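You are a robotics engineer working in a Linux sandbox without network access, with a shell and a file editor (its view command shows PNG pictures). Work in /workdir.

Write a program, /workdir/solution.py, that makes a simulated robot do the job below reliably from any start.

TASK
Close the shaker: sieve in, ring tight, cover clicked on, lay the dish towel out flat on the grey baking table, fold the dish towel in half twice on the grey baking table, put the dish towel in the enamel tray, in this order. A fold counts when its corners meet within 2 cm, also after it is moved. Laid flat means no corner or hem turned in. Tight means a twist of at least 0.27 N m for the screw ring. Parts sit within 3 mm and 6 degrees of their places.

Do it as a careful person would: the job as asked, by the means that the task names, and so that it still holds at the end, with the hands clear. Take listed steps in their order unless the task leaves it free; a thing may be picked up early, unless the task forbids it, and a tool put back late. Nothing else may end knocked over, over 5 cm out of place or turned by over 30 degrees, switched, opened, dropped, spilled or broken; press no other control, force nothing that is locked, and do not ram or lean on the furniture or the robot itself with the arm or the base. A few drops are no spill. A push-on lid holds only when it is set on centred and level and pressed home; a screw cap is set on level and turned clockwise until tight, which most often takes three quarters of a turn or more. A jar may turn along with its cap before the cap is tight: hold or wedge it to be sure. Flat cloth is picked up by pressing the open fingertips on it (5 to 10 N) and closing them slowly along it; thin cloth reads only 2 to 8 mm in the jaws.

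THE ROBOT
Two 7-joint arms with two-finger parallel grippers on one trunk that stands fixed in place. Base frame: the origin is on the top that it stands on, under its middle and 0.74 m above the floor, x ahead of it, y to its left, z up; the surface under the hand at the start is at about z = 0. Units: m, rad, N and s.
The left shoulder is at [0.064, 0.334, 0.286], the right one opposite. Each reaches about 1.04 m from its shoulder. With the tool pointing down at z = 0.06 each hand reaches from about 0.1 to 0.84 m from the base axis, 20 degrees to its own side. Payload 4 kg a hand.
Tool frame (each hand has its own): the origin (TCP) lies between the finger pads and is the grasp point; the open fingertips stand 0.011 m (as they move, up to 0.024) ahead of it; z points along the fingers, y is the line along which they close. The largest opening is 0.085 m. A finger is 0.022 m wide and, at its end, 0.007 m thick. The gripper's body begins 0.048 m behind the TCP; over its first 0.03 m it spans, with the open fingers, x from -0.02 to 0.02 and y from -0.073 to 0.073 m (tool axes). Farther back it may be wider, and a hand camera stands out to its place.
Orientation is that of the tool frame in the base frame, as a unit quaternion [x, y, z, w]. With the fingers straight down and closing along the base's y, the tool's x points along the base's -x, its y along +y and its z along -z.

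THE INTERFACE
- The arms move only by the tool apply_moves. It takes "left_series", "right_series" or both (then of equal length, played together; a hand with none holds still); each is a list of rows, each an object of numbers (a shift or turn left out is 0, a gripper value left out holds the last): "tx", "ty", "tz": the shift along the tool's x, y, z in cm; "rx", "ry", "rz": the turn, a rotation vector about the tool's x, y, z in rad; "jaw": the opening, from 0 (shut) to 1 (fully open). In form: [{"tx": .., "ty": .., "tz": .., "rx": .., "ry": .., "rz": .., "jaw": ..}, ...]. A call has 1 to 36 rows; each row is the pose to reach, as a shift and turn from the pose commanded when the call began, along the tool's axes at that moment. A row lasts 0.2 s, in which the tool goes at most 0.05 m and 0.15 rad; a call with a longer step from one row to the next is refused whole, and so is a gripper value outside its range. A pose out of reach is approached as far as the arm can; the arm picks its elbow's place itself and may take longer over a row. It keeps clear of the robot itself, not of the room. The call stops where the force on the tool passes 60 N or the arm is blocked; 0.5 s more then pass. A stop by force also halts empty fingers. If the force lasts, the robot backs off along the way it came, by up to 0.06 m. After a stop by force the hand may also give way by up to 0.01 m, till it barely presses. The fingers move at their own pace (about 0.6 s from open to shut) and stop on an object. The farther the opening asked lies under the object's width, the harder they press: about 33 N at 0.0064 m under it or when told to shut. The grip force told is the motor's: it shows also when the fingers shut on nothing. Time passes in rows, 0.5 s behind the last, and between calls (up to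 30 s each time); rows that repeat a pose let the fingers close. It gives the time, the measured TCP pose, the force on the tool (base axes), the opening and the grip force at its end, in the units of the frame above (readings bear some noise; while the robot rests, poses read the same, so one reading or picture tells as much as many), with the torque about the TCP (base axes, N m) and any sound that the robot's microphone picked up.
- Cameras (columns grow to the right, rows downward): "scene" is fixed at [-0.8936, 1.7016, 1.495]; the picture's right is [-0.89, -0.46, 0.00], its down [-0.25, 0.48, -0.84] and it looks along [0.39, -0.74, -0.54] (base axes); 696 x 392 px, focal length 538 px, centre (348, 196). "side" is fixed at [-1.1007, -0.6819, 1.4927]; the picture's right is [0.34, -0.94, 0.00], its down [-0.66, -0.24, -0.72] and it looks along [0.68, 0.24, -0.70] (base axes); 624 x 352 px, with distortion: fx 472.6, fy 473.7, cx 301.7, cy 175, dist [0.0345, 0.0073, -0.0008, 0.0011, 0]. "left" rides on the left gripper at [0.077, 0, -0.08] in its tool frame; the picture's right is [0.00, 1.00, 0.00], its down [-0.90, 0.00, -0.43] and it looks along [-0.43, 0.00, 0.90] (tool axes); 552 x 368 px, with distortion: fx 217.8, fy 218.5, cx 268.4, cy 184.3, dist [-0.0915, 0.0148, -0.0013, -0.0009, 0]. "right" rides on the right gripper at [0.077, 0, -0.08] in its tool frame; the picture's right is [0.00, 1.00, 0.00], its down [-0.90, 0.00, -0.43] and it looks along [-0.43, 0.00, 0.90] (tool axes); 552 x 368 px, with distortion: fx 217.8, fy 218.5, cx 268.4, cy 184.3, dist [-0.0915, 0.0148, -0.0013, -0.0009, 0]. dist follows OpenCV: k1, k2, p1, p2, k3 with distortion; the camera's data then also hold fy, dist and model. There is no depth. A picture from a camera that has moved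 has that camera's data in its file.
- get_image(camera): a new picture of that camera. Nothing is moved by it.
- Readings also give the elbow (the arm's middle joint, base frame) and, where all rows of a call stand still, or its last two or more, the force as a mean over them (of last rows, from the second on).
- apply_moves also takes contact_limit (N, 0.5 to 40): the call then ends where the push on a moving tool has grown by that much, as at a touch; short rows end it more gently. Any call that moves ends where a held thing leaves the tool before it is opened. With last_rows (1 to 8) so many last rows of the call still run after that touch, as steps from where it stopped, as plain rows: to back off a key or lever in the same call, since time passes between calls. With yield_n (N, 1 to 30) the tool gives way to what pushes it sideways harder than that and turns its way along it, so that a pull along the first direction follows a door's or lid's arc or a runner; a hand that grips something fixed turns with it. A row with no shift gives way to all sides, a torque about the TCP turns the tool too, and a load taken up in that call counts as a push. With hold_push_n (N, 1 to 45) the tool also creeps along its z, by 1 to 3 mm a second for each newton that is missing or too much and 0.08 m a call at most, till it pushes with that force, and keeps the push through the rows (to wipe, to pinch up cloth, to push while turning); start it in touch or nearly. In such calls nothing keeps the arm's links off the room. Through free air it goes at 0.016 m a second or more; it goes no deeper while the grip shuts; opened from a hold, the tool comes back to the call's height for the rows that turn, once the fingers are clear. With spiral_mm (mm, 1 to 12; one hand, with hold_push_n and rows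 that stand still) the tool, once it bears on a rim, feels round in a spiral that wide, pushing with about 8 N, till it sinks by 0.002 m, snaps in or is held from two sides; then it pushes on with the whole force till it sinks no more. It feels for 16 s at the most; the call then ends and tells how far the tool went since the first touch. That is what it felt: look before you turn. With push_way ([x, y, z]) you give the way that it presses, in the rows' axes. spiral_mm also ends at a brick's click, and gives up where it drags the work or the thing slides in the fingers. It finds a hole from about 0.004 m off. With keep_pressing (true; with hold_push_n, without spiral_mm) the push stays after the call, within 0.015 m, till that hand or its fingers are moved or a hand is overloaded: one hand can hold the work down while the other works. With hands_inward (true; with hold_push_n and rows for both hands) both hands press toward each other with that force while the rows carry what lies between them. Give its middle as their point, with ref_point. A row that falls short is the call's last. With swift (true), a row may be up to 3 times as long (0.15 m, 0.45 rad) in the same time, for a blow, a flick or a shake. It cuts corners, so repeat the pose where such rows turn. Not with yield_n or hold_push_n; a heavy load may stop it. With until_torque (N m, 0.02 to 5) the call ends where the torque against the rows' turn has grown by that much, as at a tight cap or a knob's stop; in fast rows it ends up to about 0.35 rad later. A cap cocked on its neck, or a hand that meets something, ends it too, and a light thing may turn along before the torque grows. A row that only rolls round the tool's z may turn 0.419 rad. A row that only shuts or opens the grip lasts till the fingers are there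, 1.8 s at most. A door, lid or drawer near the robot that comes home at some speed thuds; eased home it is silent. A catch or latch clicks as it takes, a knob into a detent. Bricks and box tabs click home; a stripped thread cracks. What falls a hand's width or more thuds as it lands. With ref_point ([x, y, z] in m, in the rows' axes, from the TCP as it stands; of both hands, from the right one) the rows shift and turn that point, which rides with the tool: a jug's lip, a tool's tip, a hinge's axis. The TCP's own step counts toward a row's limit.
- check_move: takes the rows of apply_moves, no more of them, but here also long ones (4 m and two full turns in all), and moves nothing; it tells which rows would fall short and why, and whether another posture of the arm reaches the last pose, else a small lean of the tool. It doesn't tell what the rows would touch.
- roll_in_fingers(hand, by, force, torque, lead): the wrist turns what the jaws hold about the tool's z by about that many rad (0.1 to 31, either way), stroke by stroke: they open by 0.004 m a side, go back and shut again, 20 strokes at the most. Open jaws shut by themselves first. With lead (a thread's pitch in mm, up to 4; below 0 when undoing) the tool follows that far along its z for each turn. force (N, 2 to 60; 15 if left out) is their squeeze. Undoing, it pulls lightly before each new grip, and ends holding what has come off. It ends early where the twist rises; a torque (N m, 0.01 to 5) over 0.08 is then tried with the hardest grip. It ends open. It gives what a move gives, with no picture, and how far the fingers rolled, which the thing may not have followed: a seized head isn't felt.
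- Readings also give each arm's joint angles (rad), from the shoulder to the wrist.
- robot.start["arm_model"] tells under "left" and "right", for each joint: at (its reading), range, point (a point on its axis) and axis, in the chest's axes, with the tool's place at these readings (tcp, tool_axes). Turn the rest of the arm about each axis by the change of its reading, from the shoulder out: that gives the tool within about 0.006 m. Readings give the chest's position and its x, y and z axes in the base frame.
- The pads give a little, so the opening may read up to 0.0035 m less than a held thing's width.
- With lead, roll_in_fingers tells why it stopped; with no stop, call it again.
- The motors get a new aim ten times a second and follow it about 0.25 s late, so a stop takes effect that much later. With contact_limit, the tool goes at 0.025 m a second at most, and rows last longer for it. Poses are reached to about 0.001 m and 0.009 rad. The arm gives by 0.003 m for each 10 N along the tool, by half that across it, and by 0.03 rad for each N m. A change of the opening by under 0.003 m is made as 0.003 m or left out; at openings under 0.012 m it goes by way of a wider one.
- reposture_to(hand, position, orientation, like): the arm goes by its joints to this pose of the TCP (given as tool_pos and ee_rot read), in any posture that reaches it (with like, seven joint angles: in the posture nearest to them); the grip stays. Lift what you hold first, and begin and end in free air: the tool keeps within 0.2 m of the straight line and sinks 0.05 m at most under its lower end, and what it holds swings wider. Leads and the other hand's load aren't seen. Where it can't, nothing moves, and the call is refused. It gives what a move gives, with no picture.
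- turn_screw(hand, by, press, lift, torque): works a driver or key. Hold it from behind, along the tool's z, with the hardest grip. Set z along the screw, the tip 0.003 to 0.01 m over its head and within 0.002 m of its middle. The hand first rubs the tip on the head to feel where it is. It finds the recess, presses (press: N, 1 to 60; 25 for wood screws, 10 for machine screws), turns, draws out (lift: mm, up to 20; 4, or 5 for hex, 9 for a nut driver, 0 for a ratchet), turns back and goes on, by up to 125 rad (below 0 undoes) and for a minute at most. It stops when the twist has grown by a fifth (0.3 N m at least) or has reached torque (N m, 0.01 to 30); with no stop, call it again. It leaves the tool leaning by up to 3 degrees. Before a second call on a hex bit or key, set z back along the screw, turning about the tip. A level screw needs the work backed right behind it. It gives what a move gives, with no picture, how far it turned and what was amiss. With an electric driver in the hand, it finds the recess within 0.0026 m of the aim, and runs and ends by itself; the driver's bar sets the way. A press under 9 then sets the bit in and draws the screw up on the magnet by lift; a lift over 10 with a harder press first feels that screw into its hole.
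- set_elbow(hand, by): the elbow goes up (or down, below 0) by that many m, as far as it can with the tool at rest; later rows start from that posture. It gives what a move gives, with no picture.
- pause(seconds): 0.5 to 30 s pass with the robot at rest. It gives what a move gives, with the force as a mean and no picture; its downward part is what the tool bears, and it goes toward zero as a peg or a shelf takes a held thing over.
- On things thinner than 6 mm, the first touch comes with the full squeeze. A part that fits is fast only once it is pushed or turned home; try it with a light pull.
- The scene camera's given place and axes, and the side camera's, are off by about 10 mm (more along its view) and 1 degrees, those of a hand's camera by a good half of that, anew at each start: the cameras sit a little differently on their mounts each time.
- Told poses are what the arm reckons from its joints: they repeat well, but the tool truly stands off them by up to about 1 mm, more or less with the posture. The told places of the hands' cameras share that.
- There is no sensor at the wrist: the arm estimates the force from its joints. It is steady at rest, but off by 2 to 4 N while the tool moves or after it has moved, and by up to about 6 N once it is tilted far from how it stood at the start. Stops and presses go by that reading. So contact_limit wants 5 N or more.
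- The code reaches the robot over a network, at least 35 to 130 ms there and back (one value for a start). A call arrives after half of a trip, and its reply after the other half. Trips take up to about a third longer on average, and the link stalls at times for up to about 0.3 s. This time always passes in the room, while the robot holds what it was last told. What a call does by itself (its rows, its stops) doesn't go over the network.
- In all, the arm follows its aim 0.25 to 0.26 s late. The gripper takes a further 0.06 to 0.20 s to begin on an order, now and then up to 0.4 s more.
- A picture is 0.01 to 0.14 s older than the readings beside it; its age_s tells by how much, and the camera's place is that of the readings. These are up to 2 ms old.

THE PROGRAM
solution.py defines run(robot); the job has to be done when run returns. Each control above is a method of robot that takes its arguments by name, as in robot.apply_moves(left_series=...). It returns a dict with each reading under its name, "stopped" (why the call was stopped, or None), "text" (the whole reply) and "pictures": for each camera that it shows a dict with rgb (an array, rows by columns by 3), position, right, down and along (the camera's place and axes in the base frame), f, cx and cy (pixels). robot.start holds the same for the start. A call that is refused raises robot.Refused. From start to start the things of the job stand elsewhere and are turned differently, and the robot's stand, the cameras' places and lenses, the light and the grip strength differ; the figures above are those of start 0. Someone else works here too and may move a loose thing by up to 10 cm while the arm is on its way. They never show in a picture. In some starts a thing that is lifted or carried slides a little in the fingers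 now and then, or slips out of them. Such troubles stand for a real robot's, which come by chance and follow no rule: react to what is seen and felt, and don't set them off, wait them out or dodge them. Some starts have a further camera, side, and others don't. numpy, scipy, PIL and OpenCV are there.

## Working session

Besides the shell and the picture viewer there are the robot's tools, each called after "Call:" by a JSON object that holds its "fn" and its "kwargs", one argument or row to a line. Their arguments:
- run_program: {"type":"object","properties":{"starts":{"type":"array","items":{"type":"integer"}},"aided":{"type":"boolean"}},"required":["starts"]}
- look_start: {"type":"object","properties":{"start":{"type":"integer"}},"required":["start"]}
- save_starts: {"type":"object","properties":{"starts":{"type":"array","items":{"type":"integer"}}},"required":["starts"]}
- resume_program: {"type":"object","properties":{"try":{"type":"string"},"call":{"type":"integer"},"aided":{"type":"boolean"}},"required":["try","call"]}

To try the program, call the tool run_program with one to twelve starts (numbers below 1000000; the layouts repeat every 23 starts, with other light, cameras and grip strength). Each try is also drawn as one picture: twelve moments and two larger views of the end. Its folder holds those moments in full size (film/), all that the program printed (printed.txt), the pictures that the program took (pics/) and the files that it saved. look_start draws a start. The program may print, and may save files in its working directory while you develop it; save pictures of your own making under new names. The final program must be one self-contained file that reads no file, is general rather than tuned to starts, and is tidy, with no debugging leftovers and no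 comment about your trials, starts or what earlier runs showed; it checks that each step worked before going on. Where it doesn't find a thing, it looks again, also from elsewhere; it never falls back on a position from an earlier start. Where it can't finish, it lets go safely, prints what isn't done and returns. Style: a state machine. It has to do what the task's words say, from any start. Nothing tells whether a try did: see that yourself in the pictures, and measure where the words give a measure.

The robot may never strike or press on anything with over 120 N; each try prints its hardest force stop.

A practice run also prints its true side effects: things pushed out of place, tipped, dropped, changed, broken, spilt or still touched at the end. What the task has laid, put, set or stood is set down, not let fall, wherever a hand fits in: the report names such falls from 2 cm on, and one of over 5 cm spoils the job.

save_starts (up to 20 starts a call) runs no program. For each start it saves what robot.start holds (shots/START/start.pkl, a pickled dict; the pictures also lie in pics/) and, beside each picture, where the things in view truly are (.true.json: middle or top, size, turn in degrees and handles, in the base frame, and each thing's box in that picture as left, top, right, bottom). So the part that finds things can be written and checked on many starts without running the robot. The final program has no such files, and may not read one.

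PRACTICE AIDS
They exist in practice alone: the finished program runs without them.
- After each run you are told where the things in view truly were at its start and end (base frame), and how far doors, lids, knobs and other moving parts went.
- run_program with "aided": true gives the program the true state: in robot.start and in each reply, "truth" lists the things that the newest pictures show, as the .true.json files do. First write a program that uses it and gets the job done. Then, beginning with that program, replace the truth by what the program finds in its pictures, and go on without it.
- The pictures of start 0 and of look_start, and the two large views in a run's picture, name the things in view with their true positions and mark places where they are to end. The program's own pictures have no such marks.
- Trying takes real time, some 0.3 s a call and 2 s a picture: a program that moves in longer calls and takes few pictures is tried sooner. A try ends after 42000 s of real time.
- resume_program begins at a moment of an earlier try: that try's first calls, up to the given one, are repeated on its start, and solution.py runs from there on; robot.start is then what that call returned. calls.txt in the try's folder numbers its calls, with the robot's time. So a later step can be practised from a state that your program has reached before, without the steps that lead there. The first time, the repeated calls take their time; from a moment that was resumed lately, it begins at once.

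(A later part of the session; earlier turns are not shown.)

```bash
cd /workdir; sed -n 1,330p src/f_towel.py
```

```text
# ---------------------------------------------------------------- handling the towel

EMPTY = 0.0006                  # jaws that read less hold nothing
THINNEST = 0.0013               # jaws that read less have only nipped the hem
BLUNTEST = 0.0095               # a corner that lacks more of a right angle is turned in
TALLEST = 0.009                 # a corner that stands up higher is bent back


def touching(point, axes, width, clearance, out):
    """Where the TCP stands when the pads are just over a point near an edge of the cloth; `out` leads off the cloth.

    A pitched hand touches with one corner of each pad, which has to be on the cloth as well as the pad's middle.
    """
    raised = axes[:, 0] * np.clip(0.11 * axes[2, 0], -0.011, 0.011)
    share = np.clip(0.5 - 0.7 * unit(raised) @ out, 0, 1)
    return point + Z * clearance - axes[:, 2] * tip_ahead(width) + raised * (share, share, 1)


def holding(point, axes, width=None):
    """The pose in which the shut fingertips are at a point."""
    return to(point - axes[:, 2] * tip_ahead(0), axes, width)


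def leaning(way, angle):
    """The turn that leans a hand's wrist toward a level direction."""
    return turned(np.cross(Z, way) * angle)


def trailing(depth, run):
    """Steps (along, up) that lay hanging cloth down such that its hem is drawn along from the first touch."""
    lying = np.array([length for length in (1e-4, 0.012, 0.03, 0.06, 0.1, 0.15, 0.2) if length < 0.7 * depth])
    pull, hanging = 0.4 * lying, depth - lying
    drawn = (run - depth) * 0.8 * np.minimum(0.3 + lying / 0.02, 1)
    return [*zip(drawn + lying + pull * np.arcsinh(hanging / pull), np.hypot(hanging, pull) - pull), (run, 0.013)]


def outward(corners):
    """The ways in which the corners of a polygon point."""
    sides = unit(np.roll(corners, -1, axis=0) - corners)
    return unit(np.roll(sides, 1, axis=0) - sides)


def inward_ways(corners, index):
    """The ways from a rectangle's corner along its short side and along its long one."""
    sides = corners[[index - 1, (index + 1) % 4]] - corners[index]
    return unit(sides[np.argsort(norm(sides))])


def off_wall(position):
    """The nearest place in which a hand can turn freely."""
    return np.minimum(position, (0.6, 1, 1))


def off_shoulder(hand, point):
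    """The turn that leans a hand far enough from its shoulder to reach down to a point close by it."""
    away = (point - SHOULDER[hand]) * [1, 1, 0]
    return leaning(unit(away), np.clip((0.29 - norm(away)) / 0.3, 0, 0.5))


def yaw_of(axes):
    return heading(axes[:, 1]) - PI / 2


def wrist_roll(hand, position, yaw):
    """About how far the last joint of a hand that points down is from the middle of its range."""
    return wrapped(yaw - PI - heading(position - SHOULDER[hand]))


def pinch_axes(hand, point, way, turn=0.0):
    """A hand's axes for a pinch that closes along `way` as nearly as reach allows and can then make that turn."""
    offset, pitch = np.mgrid[-1.5:1.51:0.05, -0.6:0.61:0.025].reshape(2, -1)
    easy = heading(point - SHOULDER[hand]) + PI + 0.4 * SIDE[hand] - turn / 2
    yaw = easy + wrapped(heading(way) + PI / 2 + offset - easy, PI)
    wrist = norm((point - SHOULDER[hand])[:2] + 0.31 * (np.sin(pitch) * [np.cos(yaw), np.sin(yaw)]).T)
    centres, radii = hand_spheres(-Z * tip_ahead(0), np.eye(3), 0.04)
    wallward = -np.c_[np.cos(yaw) * np.cos(pitch), np.sin(yaw), np.cos(yaw) * np.sin(pitch)]
    body = point[0] + (wallward @ centres.T + radii - 0.07 * centres[:, 2])[:, -10:].max(axis=1)
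    trouble = np.abs(wrist - np.clip(wrist, 0.275, 0.7)) + np.maximum(body + 0.016 - WALL_X, 0)
    best = np.argmin(offset ** 2 + pitch ** 2 + 100 * trouble)
    return down(yaw[best], pitch[best])


def corner_keys(spots):
    """Given a point and the way out at a corner for each hand: key poses by the fingertips' inset and height."""
    axes = {h: pinch_axes(h, *spots[h]) for h in spots}

    def key(inset, height, lean=0.0, width=None):
        tilted = {h: leaning(out, lean) @ axes[h] for h, (_, out) in spots.items()}
        return {h: to(touching(point - out * inset, tilted[h], 0, height, out), tilted[h], width)
                for h, (point, out) in spots.items()}

    return key


class Towel:
    """What all work on the towel shares: looking at it, pinching it up and letting it go."""

    MIDDLE = vec(0.48, 0, 0)    # of the free part of the table in front of both arms
    SURVEY = {h: to((0.49, 0.18 * SIDE[h], 0.28), inward(h, 0), OPEN) for h in HANDS}
    ASIDE = {h: to((0.47, 0.45 * SIDE[h], 0.25), inward(h, 0.6), OPEN) for h in HANDS}

    def __init__(self, arms, eyes, board, red_things):
        self.arms, self.eyes, self.board = arms, eyes, board
        self.red_things = red_things    # outlines of what must not be taken for the towel

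    def take_posture(self):
        self.arms.go({h: to(at_height(self.arms.place(h), 0.28), width=OPEN) for h in HANDS})
        for hand in sorted(HANDS, key=lambda h: SIDE[h] * self.arms.place(h)[1]):   # the one more in the way goes first
            self.arms.reposture(hand, *self.SURVEY[hand][:2])

    def approach(self, key):
        """Move empty hands through free air; each wrist turns away from the wall, and the way that it can go."""
        arms, keys = self.arms, [{}, {}, {}, {}]
        for hand, (goal, axes, width) in key.items():
            start, now = arms.place(hand), arms.axes(hand)
            turn = (wrist_roll(hand, goal, yaw_of(axes)) - wrist_roll(hand, start, yaw_of(now))
                    + heading(goal - SHOULDER[hand]) - heading(start - SHOULDER[hand]))
            swings = max(abs(turn), Rot.from_matrix(now.T @ axes).magnitude()) > 0.3
            if swings and start[0] > 0.6:
                keys[0][hand] = to(off_wall(start))
            if abs(turn) > 2.8:
                keys[1][hand] = to(off_wall(at_height((start + goal) / 2, max(start[2], goal[2]))),
                                   down(yaw_of(now) + turn / 2), width)
            keys[2][hand] = to(off_wall(goal) if swings else goal, axes, width)
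            if swings and goal[0] > 0.6:
                keys[3] = key
        for part in filter(None, keys):
            arms.leave(part)

    def outline(self, *hands, centre=MIDDLE, reach=(0.25, 0.38), height=0.002):
        outline = Outline(Plan([self.eyes.look(h) for h in hands], centre, reach, self.red_things, height))
        draw(self.arms, outline)  # DEV
        return outline

    def survey(self, stations=SURVEY, height=0.002):
        """Look down on the working area with both cameras; a flipped wrist or a drifted elbow is set right."""
        with contextlib.suppress(Failed):
            self.approach(stations)
        for hand, (position, axes, _) in stations.items():
            joints = self.arms.reading[hand + '_joint angles']
            if joints[5] < 0 or abs(joints[2]) > 1.1 or norm(self.arms.place(hand) - position) > 0.01:
                self.arms.reposture(hand, position, axes)
        return self.outline(*HANDS, height=height)

    def find(self):
        """Points of the towel, wherever it lies."""
        stations = [('right', (0.36, -0.22, 0.24), down(1.1 * PI)), *[(h, *self.SURVEY[h][:2]) for h in HANDS],
                    ('right', (0.42, -0.6, 0.28), down(0.8 * PI, 0.1)), ('left', (0.38, 0.3, 0.28), down(PI))]
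        for hand, position, axes in stations:
            points = red_patch(self.eyes.look_from(hand, vec(*position), axes), self.red_things)
            if points is not None:
                return points
        raise Failed('the towel was not found')

    def clear(self, tip):
        """Whether the fingers have room round a tip."""
        return (self.board.beyond(tip.place)[0] > 0.04 and tip.place[0] < WALL_X - 0.03
                and all(norm((tip.place - top)[:2]) > radius + 0.075 for top, radius in self.arms.posts))

    def tip(self, hand):
        """Where a shut hand's fingertips are."""
        return self.arms.place(hand) + self.arms.axes(hand)[:, 2] * tip_ahead(0)

    def holds(self, hand):
        return EMPTY < self.arms.width(hand) < 0.02

    def check_hold(self, *hands):
        for hand in hands:
            if not self.holds(hand):
                raise Failed(f'the {hand} hand does not hold the towel')

    def press(self, spots, openings, push, clearance, step=0.0, anchored=False):
        """Press the fingertips on the cloth and take the jaws through these openings.

        Spots gives a point, the hand's axes and the way out for each hand. The hand tilts so that the outer finger
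        is lower by `step`. If anchored, the inner finger stays where it is, and so does the cloth behind it.
        """
        arms, width = self.arms, openings[0]

        def tilted(hand, opening):
            _, axes, out = spots[hand]
            return leaning(out, math.asin(step / (max(opening, 0.016) + 0.004))) @ axes

        def pose(hand, opening):
            drawn_in = max(tip_ahead(width) - tip_ahead(opening), 0)
            shift = tilted(hand, width)[:, 2] * 0.02 - tilted(hand, opening)[:, 2] * (0.02 - drawn_in)
            return goals[hand] + shift - anchored * spots[hand][2] * (width - opening) / 2, tilted(hand, opening), opening

        goals = {h: touching(spots[h][0], tilted(h, width), width, clearance, spots[h][2]) for h in spots}
        self.approach({h: to(goals[h] + Z * 0.06, tilted(h, width), width) for h in spots})
        arms.leave({h: to(goals[h]) for h in spots})
        rows = {h + '_series': arms.series(h, [pose(h, w) for w in (width, width, *openings)]) for h in spots}
        arms.call('apply_moves', **rows, hold_push_n=push)

    def pinch(self, spots, width, push=7, clearance=0.004, **manner):
        """Pinch the cloth up from the table."""
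        self.press(spots, [*np.arange(width, 0.012, -0.01), 0], push, clearance, **manner)
        snap(self.eyes, 'shut', list(spots))  # DEV

    def release(self, *hands, width=0.04):
        """Open these hands where they are and lift them off the cloth."""
        self.arms.leave({**{h: to(width=width) for h in hands}, 'rows': 2})
        self.arms.leave({h: to(self.arms.place(h) + Z * 0.06) for h in hands})

    def check_layers(self, thinnest, thickest):
        """Let go again unless the jaws' openings show the right number of layers; thinnest is given for each hand."""
        for hand, least in thinnest.items():
            width = self.arms.width(hand)
            if not least < width < thickest:
                self.release(*thinnest, width=0.05)
                raise Failed(f'the {hand} fingers did not get the right layers ({1000 * width:.1f} mm)')

    def bend_back(self, spots, thickest, width=0.055):
        """Grip standing tips over these spots and bend them the other way by peeling them back; tells whether there were any.

        A tip that reads thicker than is given for its hand is gripped double. It would be creased anew, and is let go.
        """
        arms, key = self.arms, corner_keys(spots)
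        arms.leave(key(0, 0.003, width=width))
        arms.leave({**key(0, 0.003, width=0), 'rows': 3})
        held = [h for h in spots if self.holds(h) and arms.width(h) < thickest[h]]
        say('BEND', {h: arms.width(h) for h in spots})  # DEV
        if held:
            key = corner_keys({h: spots[h] for h in held})
            with contextlib.suppress(Parted):
                arms.go(key(0.005, 0.02), key(0.04, 0.04, 0.15), key(0.075, 0.02, 0.3), key(0.08, 0.005, 0.3), {'rows': 2},
                        key(0.05, 0.035), key(0.004, 0.014), step=0.02)
        self.release(*spots, width=0.035)
        return bool(held)

    def let_go(self):
        """Lay down in the working area what the hands still hold, and open them."""
        arms, held = self.arms, [h for h in HANDS if self.holds(h)]
        arms.leave({h: to(at_height(arms.place(h), max(arms.place(h)[2], 0.09)), None, 0 if h in held else 0.04) for h in HANDS})
        if len(held) == 1:
            self.approach({OTHER[held[0]]: self.ASIDE[OTHER[held[0]]]})
            arms.travel(held[0], vec(0.47, 0.28 * SIDE[held[0]], 0.12), inward(held[0], 0))
        if held:
            shift = X * (0.47 - np.mean([arms.place(h)[0] for h in held]))
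            arms.leave({h: to(at_height(arms.place(h) + shift, 0.09)) for h in held})
            arms.leave({h: to(at_height(arms.place(h), 0.04)) for h in held})
            self.release(*held)


class Spreading(Towel):
    """Untangles the towel and lays it out flat, with its long sides across in front of the robot."""

    NEAR, FAR = 0.265, 0.69     # between which the towel is laid
    FARTHEST = 0.656            # at which a hand gets between its hem and the wall
    last_held = ()              # where the fingers let it go; the same grip again would keep the same pleats

    def pinch_tips(self, tips, turns, inset=0.012, width=0.046):
        """Pinch up tips of the towel, such that the hands can make these turns afterwards."""
        points = {h: tip.place - tip.out * inset for h, tip in tips.items()}
        self.pinch({h: (points[h], pinch_axes(h, points[h], tip.out, turns[h]), tip.out) for h, tip in tips.items()},
                   width, step=0.0012)
        self.arms.leave({h: to(self.arms.place(h) + Z * 0.025) for h in tips})

    def take(self, hand, tip):
        """Grip the towel at a tip, or farther in if the hand stays empty."""
        for inset, width in ((0.011, 0.042), (0.022, 0.07)):
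            self.pinch_tips({hand: tip}, {hand: 0}, inset, width)
            if THINNEST < self.arms.width(hand) < 0.012:
                return
            self.release(hand)
        raise Failed('the towel could not be pinched up')

    def take_first(self):
        """Grip the towel by the tip that sticks out farthest; tells with which hand."""
        points = self.find()
        centre = np.median(points, axis=0)
        hand = 'left' if centre[1] > 0.05 else 'right'
        end = points[np.argmax(norm(points - centre) - 2 * np.maximum(0.2 - points[:, 0], 0))]
        axes = pinch_axes(hand, end, np.cross(Z, end - SHOULDER[hand]))
        self.approach({hand: holding(at_height(end, 0.13), axes, OPEN), OTHER[hand]: self.ASIDE[OTHER[hand]]})
        outline = self.outline(hand, centre=end, reach=(0.2, 0.2))
        tips = [tip for tip in outline.tips() if norm(tip.place - end) < 0.07 and self.clear(tip)]
        if not tips:
            raise Failed('the towel shows no tip')
        tip = max(tips, key=lambda tip: norm(tip.place - centre) - 0.1 * tip.angle)
        say('first', hand, end, tip.place, tip.out, tip.angle)  # DEV
        self.take(hand, tip)
        return hand

    def drag(self, hand):
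        """Let the towel hang from one hand and draw it out across the table; gives its outline."""
        arms, other = self.arms, OTHER[hand]

        def pose(y, z, pitch):
            return {hand: to((0.47, SIDE[hand] * y, z), inward(hand, pitch), 0)}

        self.approach({other: self.ASIDE[other]})
        arms.go({hand: to(off_wall(at_height(arms.place(hand), 0.15)), width=0)})
        self.approach(pose(0.1, 0.27, 0.2))
        arms.go(pose(0.05, 0.48, 1.1), pose(-0.2, 0.61, 1.42), pose(-0.28, 0.61, 1.42), soft=3)
        snap(self.eyes, 'hang', [other])  # DEV
        arms.go(pose(-0.17, 0.55, 1.35), pose(0.1, 0.29, 1.0), {**pose(0.34, 0.06, 0.6), other: self.SURVEY[other]},
                pose(0.4, 0.04, 0.6), soft=3)
        self.check_hold(hand)
        return self.outline(other)

    def untangle(self, tips=()):
        """Hand over hand until two opposite corners are held, then lay the towel out by them."""
        arms, tip = self.arms, min(tips, key=lambda tip: tip.angle, default=None)
        if tip is None:
            hand = self.take_first()
        else:
            hand = 'left' if tip.place[1] > 0 else 'right'
            self.approach({OTHER[hand]: self.ASIDE[OTHER[hand]]})
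            self.take(hand, tip)
        for least in (0.55, 0.44, 0.44, 0):
            tips, other = self.drag(hand).tips(), OTHER[hand]
            if not tips:
                raise Failed("the towel's tail is not in view")
            tail = max(tips, key=lambda tip: norm(tip.place - arms.place(hand)))
            length = norm((tail.place - arms.place(hand))[:2])
            say('tail', tail.place, tail.angle, 'length', length)  # DEV
            self.take(other, tail)
            if length > least:
                return self.lay_out({h: inward(h, 0) for h in HANDS}, 1, 0.28, 0.28)
            self.release(hand)
            hand = other

    def spread(self, ends, centre):
        """Lift the towel by the ends of a long hem and lay it out with the other side up."""
        tips = dict(zip(HANDS, sorted(ends, key=lambda end: -end.place[1])))
        way = np.sign(np.cross(centre - tips['right'].place, tips['left'].place - tips['right'].place)[2])
        turns = {h: wrapped(heading(vec(-way, -SIDE[h])) - heading(tips[h].out)) for h in HANDS}
```

```bash
cd /workdir; sed -n 330,526p src/f_towel.py
```

```text
        turns = {h: wrapped(heading(vec(-way, -SIDE[h])) - heading(tips[h].out)) for h in HANDS}
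        say('spread', way, turns)  # DEV
        self.pinch_tips(tips, turns)
        self.check_layers(dict.fromkeys(HANDS, THINNEST), 0.005)
        yaws = {h: yaw_of(self.arms.axes(h)) + turns[h] for h in HANDS}
        self.lay_out({h: down(yaws[h] + wrapped(-way * SIDE[h] * PI / 4 - yaws[h], PI)) for h in HANDS}, way, 0.26, 0.32)

    def lay_out(self, upright, way, widest, depth):
        """Let the towel hang between the hands, `depth` long, and lay it down along x, this way."""
        arms, start = self.arms, self.NEAR if way > 0 else self.FAR
        half = min(widest, norm((arms.place('left') - arms.place('right'))[:2]) / 2 - 0.01)

        def both(run, z, aside=0.0, width=0):
            x = start + way * run
            lean = leaning(-X, np.interp(x, (0.3, 0.6, 0.7), (-0.15, 0.2 + 0.4 * z, 0.35 + 1.1 * z)))
            return {h: holding(vec(x, SIDE[h] * (half + aside), z), lean @ leaning(Y * SIDE[h], 0.5) @ upright[h], width)
                    for h in HANDS}

        arms.go({h: to(off_wall(at_height(arms.place(h), 0.1))) for h in HANDS}, both(0.2, 0.28), both(0.08, 0.37), both(0, 0.37), soft=3)
        self.check_hold(*HANDS)
        arms.go(both(0, 0.37, widest - half), step=0.003, contact_limit=6)
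        half = (self.tip('left') - self.tip('right'))[1] / 2 - 0.003
        snap(self.eyes, 'taut', ['left'])  # DEV
        run = depth + 0.04
        arms.go(both(0, depth + 0.015), *[both(*step) for step in trailing(depth, run)], soft=3)
        self.check_hold(*HANDS)
        self.last_held = [self.tip(h) for h in HANDS]
        snap(self.eyes, 'laid')  # DEV
        arms.go({**both(run, 0.016, 0, 0.03), 'rows': 2})
        arms.leave(both(run, 0.07, 0.02, None))

    def in_place(self, corners):
        """Whether the towel lies such that both hands can work on it."""
        return (unit(corners[1] - corners[0])[1] > 0.97 and abs(corners[:, 1].mean()) < 0.06
                and self.NEAR < corners[:, 0].min() and corners[:, 0].max() < 0.695)

    def slide(self, spots, shifts):
        """Press on the towel by two corners with shut fingers, and slide each over the table."""
        arms, key = self.arms, corner_keys(spots)
        self.approach(key(0.05, 0.05, width=0))
        arms.leave(key(0.05, 0.003))
        rows = {h + '_series': arms.series(h, [to(place + shifts[h] * share, axes) for share in np.clip(np.arange(-3, 8) / 5, 0, 1)])
                for h, (place, axes, _) in key(0.05, 0.003).items()}
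        arms.call('apply_moves', **rows, hold_push_n=14)
        arms.leave({h: to(arms.place(h) + Z * 0.05) for h in HANDS})

    def draw_nearer(self, corners):
        outs, shift = outward(corners), unit(corners[2] - corners[1]) * (corners[:, 0].max() - self.FARTHEST + 0.018)
        self.slide({'left': (corners[2], outs[2]), 'right': (corners[3], outs[3])}, {h: shift + Y * SIDE[h] * 0.002 for h in HANDS})

    def square_up(self, corners):
        """Take the skew out of the weave by drawing the ends of the shorter diagonal apart."""
        left, right = corners[[1, 3] if skew(corners) > 0 else [2, 0]]
        out, pull = unit(left - right), 0.0032 + 0.36 * abs(skew(corners))
        self.slide({'left': (left, out), 'right': (right, -out)}, {'left': out * pull, 'right': -out * pull})

    def size_up(self, spots):
        """Look at corners from over the towel and from straight above: a tip that stands up shifts between the views."""
        key, sights = corner_keys(spots), {h: [] for h in spots}
        for move, inset in ((self.approach, 0.125), (self.arms.leave, 0.008)):
            move(key(inset, 0.04, width=0.06))
            for hand, (corner, out) in spots.items():
                view = self.eyes.look(hand)
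                ahead, aside = cloth_near(view, corner, out, self.red_things)
                reach, blunt = ahead.max(), apex(ahead, aside)[0] - ahead.max()
                sights[hand].append((reach, blunt, (corner + out * reach - view.place) @ out / view.place[2]))
        found = {}
        for hand, (corner, out) in spots.items():
            (reach, own_reach), (_, blunt), slants = np.transpose(sights[hand])
            height = (reach - own_reach) / (slants[0] - slants[1])
            found[hand] = Corner(corner + out * own_reach, height, blunt, max(blunt, -own_reach - 0.004))
            say('CORNER', hand, mm(corner[:2]), 'reach', mm([reach, own_reach]), 'lack', round(blunt * 1000, 1), 'height', mm(height), 'true', nearest_corner(self.arms, corner, out))  # DEV
        return found

    def wipe(self, hand, spot, missing):
        """Wipe a corner outward, which opens it if it lies turned over on top, and press it down."""
        key, start = corner_keys({hand: spot}), 0.045 + 2 * min(missing, 0.06)
        say('WIPE', hand)  # DEV
        self.approach(key(start, 0.05, width=0))
        for step in (key(start, 0.0045), {**key(0.008, 0.004), 'rows': 6}, {**key(0.008, -0.001), 'rows': 2}, key(0.008, 0.05)):
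            self.arms.leave(step)

    def smooth(self, spots, missing, most):
        """Work on two corners, one for each hand, while they stand too tall or lack more than `most`, and get better."""
        seen, flaw, wiped = {}, dict.fromkeys(spots, 1.0), set()
        to_wipe = {h: missing[h] for h in spots if missing[h] > 0.025}
        while spots:
            for hand, lack in to_wipe.items():
                self.wipe(hand, spots[hand], lack)
                wiped.add(hand)
            seen.update(self.size_up(spots))
            flawed = {h: seen[h] for h in spots if seen[h].lack > most or seen[h].height > TALLEST}
            before, flaw = flaw, {h: c.lack + c.height for h, c in flawed.items()}
            to_bend = {h: c for h, c in flawed.items()
                       if c.lack < 0.03 and (c.blunt > most or c.height > 0.005) and flaw[h] < before[h] - 0.003}
            to_wipe = {h: c.lack for h, c in flawed.items()
                       if h not in {*to_bend, *wiped} and c.lack > most and (c.blunt < most or c.height > 0.004)}
            if to_bend:
                slight = {h: c.blunt < BLUNTEST for h, c in to_bend.items()}
                self.bend_back({h: (c.tip - spots[h][1] * np.clip(c.height, 0.004, 0.005 if slight[h] else 0.02), spots[h][1])
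                                for h, c in to_bend.items()}, {h: 0.00155 if slight[h] else 0.00175 for h in to_bend})
            spots = {h: spots[h] for h in {**to_bend, **to_wipe}}
        return seen


class Folding(Towel):
    """Folds the towel by carrying one edge over onto the opposite one, and draws it into the tray."""

    INSET = 0.037               # how far from a corner the jaws take an edge
    OVER_PACKET = {h: to(position - Y * 0.08, axes, OPEN) for h, (position, axes, _) in Towel.SURVEY.items()}
    AT_FAR_HEM = down(-PI / 2)
    OVER_TRAY = [to(position, down(yaw * PI), OPEN)
                 for position, yaw in (((0.2, -0.63, 0.31), 0.8), ((0.36, -0.6, 0.33), 1), ((0.2, -0.74, 0.3), 0.6))]
    pale = None                 # whether the far hem and the left one end in a pale stripe

    @staticmethod
    def depth(layers):
        """How much of an edge the jaws take in."""
        return 0.028 if layers == 1 else 0.032

    def scoop(self, edges, layers):
        """Turn up edges of the cloth between the jaws; edges gives a point, the hand's axes and the way out for each hand."""
        depth = self.depth(layers)
        spots = {h: (point - out * (depth - 0.013) / 2, axes, out) for h, (point, axes, out) in edges.items()}
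        self.pinch(spots, depth + 0.013, 9, 0.003 + 0.0012 * layers, step=0.001 * layers - 0.0004, anchored=True)
        self.arms.leave({h: holding(at_height(self.tip(h) - out * 0.003, 0.018), axes, 0) for h, (_, axes, out) in edges.items()})
        snap(self.eyes, 'lifted', list(edges))  # DEV
        self.check_layers(dict.fromkeys(edges, EMPTY), 0.011 + 0.002 * layers)

    def stretch(self, edges, layers):
        """Pin the layers with the inner finger and stroke the top one out with the other, which unrolls its hem."""
        spots = {h: (point - out * (OPEN - 0.007), axes, out) for h, (point, axes, out) in edges.items()}
        self.press(spots, np.linspace(0.014, OPEN, 9), 7, 0.003 + 0.0012 * layers, step=-0.003, anchored=True)
        self.arms.leave({h: to(self.arms.place(h) + Z * 0.06) for h in edges})
        snap(self.eyes, 'stretched', ['left'])  # DEV

    def curl_down(self, edge, layers):
        """Raise a ridge in all layers and let it go again; this bends the hems down, which the carrying grip bent up."""
        if self.board.beyond(edge[0])[0] > 0.028:
            self.scoop({'left': edge}, layers)
            self.release('left')
            snap(self.eyes, 'curled', ['left'])  # DEV
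            self.stretch({'left': edge}, layers)

    def sight(self, hand, corner, out):
        """How far a corner under this hand lies from where it was thought to be."""
        try:
            return apex(*cloth_near(self.eyes.look(hand), corner, out, self.red_things)) @ [out, np.cross(Z, out)]
        except Failed:
            return np.zeros(3)

    def fold(self, edge, goal, leading, grips, draw, layers, allowance):
        """Carry an edge over onto another; each is given by its corners for the left hand and the right one.

        The hands first draw the towel back. Over the goal they aim anew, along the edge by the leading hand's corner.
        At last they stroke the edge out. Gives where the left hand has laid it down.
        """
        arms, lines, index = self.arms, [unit(left - right) for left, right in (edge, goal)], HANDS.index(leading)
        way, yaws, depth = unit((goal - edge).sum(axis=0)), [wrapped(heading(line), PI / 2) for line in lines], self.depth(layers)
        self.scoop({h: (corner - lines[0] * SIDE[h] * self.INSET, turned(Z * yaws[0]) @ grip, -way)
                    for h, corner, grip in zip(HANDS, edge, grips)}, layers)
        spans, goal = vec(*[(self.tip(h) - edge[index]) @ lines[0] for h in HANDS])[:, None], goal - way * draw
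        starts, ends = edge[index] + spans * lines[0] + way * (depth - draw), goal[index] + spans * lines[1] - way * depth
        radius, outs = norm(ends - starts).mean() / 2, [unit(way + lines[1] * SIDE[h]) for h in HANDS]

        def both(share, z, lean, ahead=0.0, width=0):
            turn = leaning(way, lean) @ turned(Z * np.interp(share, (0, 1), yaws))
            return {h: holding(at_height(start + (end - start) * share + way * ahead, z), turn @ grip, width)
                    for h, start, end, grip in zip(HANDS, starts, ends, grips)}

        if draw > 0:
            arms.go(both(0, 0.016, 0), step=0.012)
        arc = (0.15, 0.44), (0.35, 0.74), (0.55, 0.81), (0.775, 0.66), (0.89, 0.38)
        arms.go(*[both(u, rise * radius, 0) for u, rise in arc], both(1, 0.035, 0.1, -0.02), soft=3)
        found = np.array([self.sight(*corner) for corner in zip(HANDS, goal, outs)])
        shifts = (found @ way)[:, None] * way + found[index] @ lines[1] * lines[1]
        say('SHIFT', mm(found), 'corners', mm(goal + shifts))  # DEV
        gaps(arms, 'hover')  # DEV
        ends += shifts + allowance
        arms.go(both(1, 0.01 + 0.002 * layers, 0.15), step=0.015)
        self.check_hold(*HANDS)
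        snap(self.eyes, 'landed', ['left'])  # DEV
        arms.leave({**both(1, 0.02, 0.15, 0.008, 0.04), 'rows': 3})
        arms.leave(both(1, 0.022, 0, 0.03, None), both(1, 0.07, 0, 0.03, None), step=0.02)
        snap(self.eyes, 'stroked', ['left'])  # DEV
        laid = {h: (end + way * depth, turned(Z * yaws[1]) @ grip, way) for h, end, grip in zip(HANDS, ends, grips)}
        self.stretch(laid, 2 * layers)
        return laid['left']

    def crease(self, outline, corners):
        """Raise a ridge where the lower layer is to be gripped later; lying flat, it would slide off under the upper one."""
        self.pale = outline.pale_hems(corners)
        across, along = inward_ways(corners, 1)
        self.scoop({'left': (corners[1] + along * self.INSET, turned(Z * heading(-across)) @ self.AT_FAR_HEM, -across)}, 1)
        self.release('left')

    def first_fold(self, corners):
```

```bash
cd /workdir; sed -n 599,760p src/f_towel.py; cat src/z_main.py
```

```text
    def see_in_tray(self, tray):
        """The towel's outline in the tray, and whether all of it lies inside the rim."""
        self.approach({'right': self.OVER_TRAY[0]})
        view = self.eyes.look('right')
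        with contextlib.suppress(Failed):
            tray = Tray([view])
        over_rim, lying = (Outline(Plan([view], tray.centre, (0.26, 0.26), height=height)) for height in (Tray.RIM, 0.012))
        draw(self.arms, lying)  # DEV
        say('INSIDE', tray.beyond(over_rim.points).max())  # DEV
        return lying, tray.beyond(over_rim.points).max() < 0.012


# ---------------------------------------------------------------- the state machine

State = collections.namedtuple('State', 'action step visits on_failure')
TIME_LIMIT = 2200               # after so many seconds the towel is not laid out any more
TROUBLE = (Failed, ValueError, IndexError, cv2.error)   # the others come of a picture that lacks what was expected


class Job:
    """Each state does one thing and names the next. A failure leads, by way of free hands, to the state's fallback."""

    STEPS = ('sieve in', 'ring tight', 'cover clicked on', 'towel laid flat', 'first fold', 'second fold', 'towel in the tray')

    def __init__(self, robot):
        self.arms = Arms(robot)
        self.eyes = Eyes(self.arms)
        self.shaker = Shaker(self.arms, self.eyes)
        self.spreading = self.folding = None
        self.outline = self.corners = self.hem = self.tray = None   # what was last seen
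        self.flaws = None                                           # which corners could not be smoothed
        self.creased = False                                        # whether the flat towel is ready to be folded
        self.pulls = self.tangles = 0                               # attempts in a row to square it up, and to untangle it
        self.visits = collections.Counter()                         # since the towel was last folded
        self.states = {
            'look round': State(self.look_round, 0, 3, 'look round'),
            'sieve': State(self.sieve, 0, 7, 'sieve'),
            'ring': State(self.ring, 1, 7, 'ring'),
            'cover': State(self.cover, 2, 7, 'cover'),
            'turn to towel': State(self.turn_to_towel, 3, 3, 'turn to towel'),
            'untangle': State(self.untangle, 3, 60, 'inspect'),
            'inspect': State(self.inspect, 3, 400, 'untangle'),
            'spread': State(self.spread, 3, 100, 'inspect'),
            'inspect corners': State(self.inspect_corners, 3, 300, 'inspect'),
            'smooth': State(self.smooth, 3, 100, 'inspect'),
            'draw nearer': State(self.draw_nearer, 3, 60, 'inspect'),
            'square up': State(self.square_up, 3, 100, 'inspect'),
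            'crease': State(self.crease, 4, 30, 'inspect'),
            'first fold': State(self.first_fold, 4, 1, 'inspect half'),
            'inspect half': State(self.inspect_half, 4, 3, 'inspect'),
            'second fold': State(self.second_fold, 5, 2, 'inspect half'),
            'find tray': State(self.find_tray, 6, 12, 'find tray'),
            'inspect quarter': State(self.inspect_quarter, 5, 12, 'inspect'),
            'put away': State(self.put_away, 6, 6, 'find tray'),
            'inspect tray': State(self.inspect_tray, 6, 1, 'take out'),
            'take out': State(self.take_out, 3, 1, 'inspect'),
        }

    def run(self, name='look round'):
        while name != 'done':
            state = self.states[name]
            self.visits[name] += 1
            say('STATE', name, 'call', self.arms.calls, 't', self.arms.reading['time'])  # DEV
            if name in getattr(self, 'stop', ()) or self.arms.reading['time'] > getattr(self, 'until', 1e9) + 110 * (state.step > 3 and name != 'first fold'): return  # DEV
            too_late = state.step <= self.STEPS.index('towel laid flat') and self.arms.reading['time'] > TIME_LIMIT
            if too_late or self.visits[name] > state.visits:
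                return print('Not done:', ', '.join(self.STEPS[state.step:]))
            try:
                name = state.action()
            except TROUBLE as trouble:
                print(f"{name}, at {self.arms.reading['time']:.0f} s: {trouble}")
                say('FAILED', name, trouble)  # DEV
                self.free_hands()
                name = state.on_failure
        print('Done:', ', '.join(self.STEPS))

    def free_hands(self):
        for _ in range(3):
            try:
                return self.spreading.let_go() if self.spreading else self.shaker.recover()
            except Failed as trouble:
                print(f'letting go: {trouble}')
                say('FAILED letting go', trouble)  # DEV

    # -- the shaker

    def look_round(self):
        self.shaker.prepare()
        return 'sieve'

    def sieve(self):
        self.shaker.put_sieve_in()
        return 'ring'

    def ring(self):
        self.shaker.screw_ring_on()
        return 'cover'

    def cover(self):
        self.shaker.click_cover_on()
        self.arms.posts.append((self.shaker.can + Z * (COVER.seat + COVER.height), RING.radius))
        ring = RING.solid(self.shaker.can + Z * RING.seat, Z)
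        self.spreading, self.folding = (kind(self.arms, self.eyes, self.shaker.board, [ring]) for kind in (Spreading, Folding))
        return 'turn to towel'

    # -- laying the towel flat

    def turn_to_towel(self):
        self.spreading.take_posture()
        return 'untangle'

    def untangle(self):
        self.flaws, self.creased, self.tangles = None, False, self.tangles + 1
        self.spreading.untangle(filter(self.spreading.clear, self.outline.tips()) if self.outline else ())
        return 'inspect'

    def inspect(self):
        self.outline = None
        self.outline = self.spreading.survey()
        self.corners = self.outline.rectangle(LONG, SHORT, 0.025, stretch=(0.06, 0.28))
        if self.corners is not None and self.spreading.in_place(self.corners):
            return 'inspect corners'
        least = np.interp(self.tangles, (1, 4), (0.25, -0.3))
        self.hem = self.outline.long_hem(self.spreading.clear, self.spreading.last_held, least)
        return 'spread' if self.hem else 'untangle'

    def inspect_corners(self):
        """Corners are smoothed where they lie; spreading the towel anew turns up what is tucked under."""
        if self.flaws is None:
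            return 'smooth'
        if not self.flaws.any():
            if max(self.corners[1, 0], self.corners[:2, 0].mean()) > Spreading.FARTHEST:
                return 'draw nearer'
            if abs(skew(self.corners)) > 0.003 + 0.001 * self.pulls:
                return 'square up'
            if self.creased:
                return 'first fold'
            if self.outline.rectangle(LONG, SHORT, 0.017, stretch=(0.03, 0.16)) is not None:
                return 'crease'
        missing = self.outline.bluntness(self.corners)
        tips = [Tip(corner - out * gap, out, PI / 2) for corner, out, gap in zip(self.corners, outward(self.corners), missing)]
        lacks = missing + self.flaws
        self.hem = tips[:2] if lacks[:2].sum() < lacks[2:].sum() else tips[2:]
        return 'spread'

    def spread(self):
        self.flaws, self.creased, self.tangles = None, False, 0
        self.spreading.spread(self.hem, self.outline.centre)
        return 'inspect'

    def smooth(self):
        spots, missing = list(zip(self.corners, outward(self.corners))), self.outline.bluntness(self.corners)
        flaws, most = np.zeros(4, bool), BLUNTEST + 0.001 * np.clip(self.visits['spread'] - 5, 0, 6)
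        for hem in ({'left': 1, 'right': 0}, {'left': 2, 'right': 3}):
            seen = self.spreading.smooth(*({h: values[i] for h, i in hem.items()} for values in (spots, missing)), most)
            for hand, index in hem.items():
                flaws[index] = seen[hand].lack > most
        self.flaws = flaws
        return 'inspect'

    def draw_nearer(self):
        self.spreading.draw_nearer(self.corners)
        return 'inspect'

    def square_up(self):
        self.pulls += 1
        self.spreading.square_up(self.corners)
        return 'inspect'

    # -- folding it and putting it away

    def crease(self):
        self.pulls, self.creased = 2, self.visits['crease'] > 3
        self.folding.crease(self.outline, self.outline.corners((0.012, 0.07)))
        self.creased = True
        return 'inspect'

    def first_fold(self):
        self.flaws, self.creased, self.pulls = None, False, 0
        self.visits.clear()
        self.folding.first_fold(self.outline.corners((0.012, 0.07)))
        return 'inspect half'

    def see_packet(self, long, short, height):
        for _ in range(2):
            self.outline = self.folding.survey(self.folding.OVER_PACKET, height)
            self.corners = self.outline.rectangle(long, short, 0.019)
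            if self.corners is not None:
                return
        raise Failed('the corners do not meet')

    def tolerance(self):
        """How far apart the corners may lie; while there is time to fold again, a margin is kept for what is hidden."""
        return np.interp(self.arms.reading['time'], (0, TIME_LIMIT), (0.015, 0.02))

    def inspect_half(self):
        self.see_packet(SHORT + 0.004, LONG / 2 - 0.01, 0.004)
        if self.visits['second fold'] >= self.states['second fold'].visits:
            return 'untangle'
        self.folding.check_corner('left', self.corners, Y - X, self.tolerance(), near=True, right=True)
        self.folding.check_corner('left', self.corners, Y + X, self.tolerance(), right=True)
        return 'second fold'

    def second_fold(self):
        self.folding.second_fold(self.outline.corners((0.012, 0.07)))
        return 'find tray'

    def find_tray(self):
        self.tray = self.folding.find_tray()
        return 'inspect quarter'

    def inspect_quarter(self):
        self.see_packet(LONG / 2, SHORT / 2, 0.008)
        self.folding.check_corner('left', self.corners, Y - X, self.tolerance())
        return 'put away'

    def put_away(self):
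        self.folding.put_away(self.corners, self.tray)
        return 'inspect tray'

    def inspect_tray(self):
        self.outline, inside = self.folding.see_in_tray(self.tray)
        corners = self.outline.rectangle(LONG / 2, SHORT / 2, 0.028)
        if not inside or corners is None:
            raise Failed('the towel does not lie folded inside the tray')
        self.folding.check_corner('right', corners, self.tray.axes @ (X + Y), max(self.tolerance(), 0.017))
        return 'done'

    def take_out(self):
        self.spreading.untangle([Tip(self.outline.centre + Z * 0.005, X, 0)])
        return 'inspect'


def run(robot):
    Job(robot).run()
```

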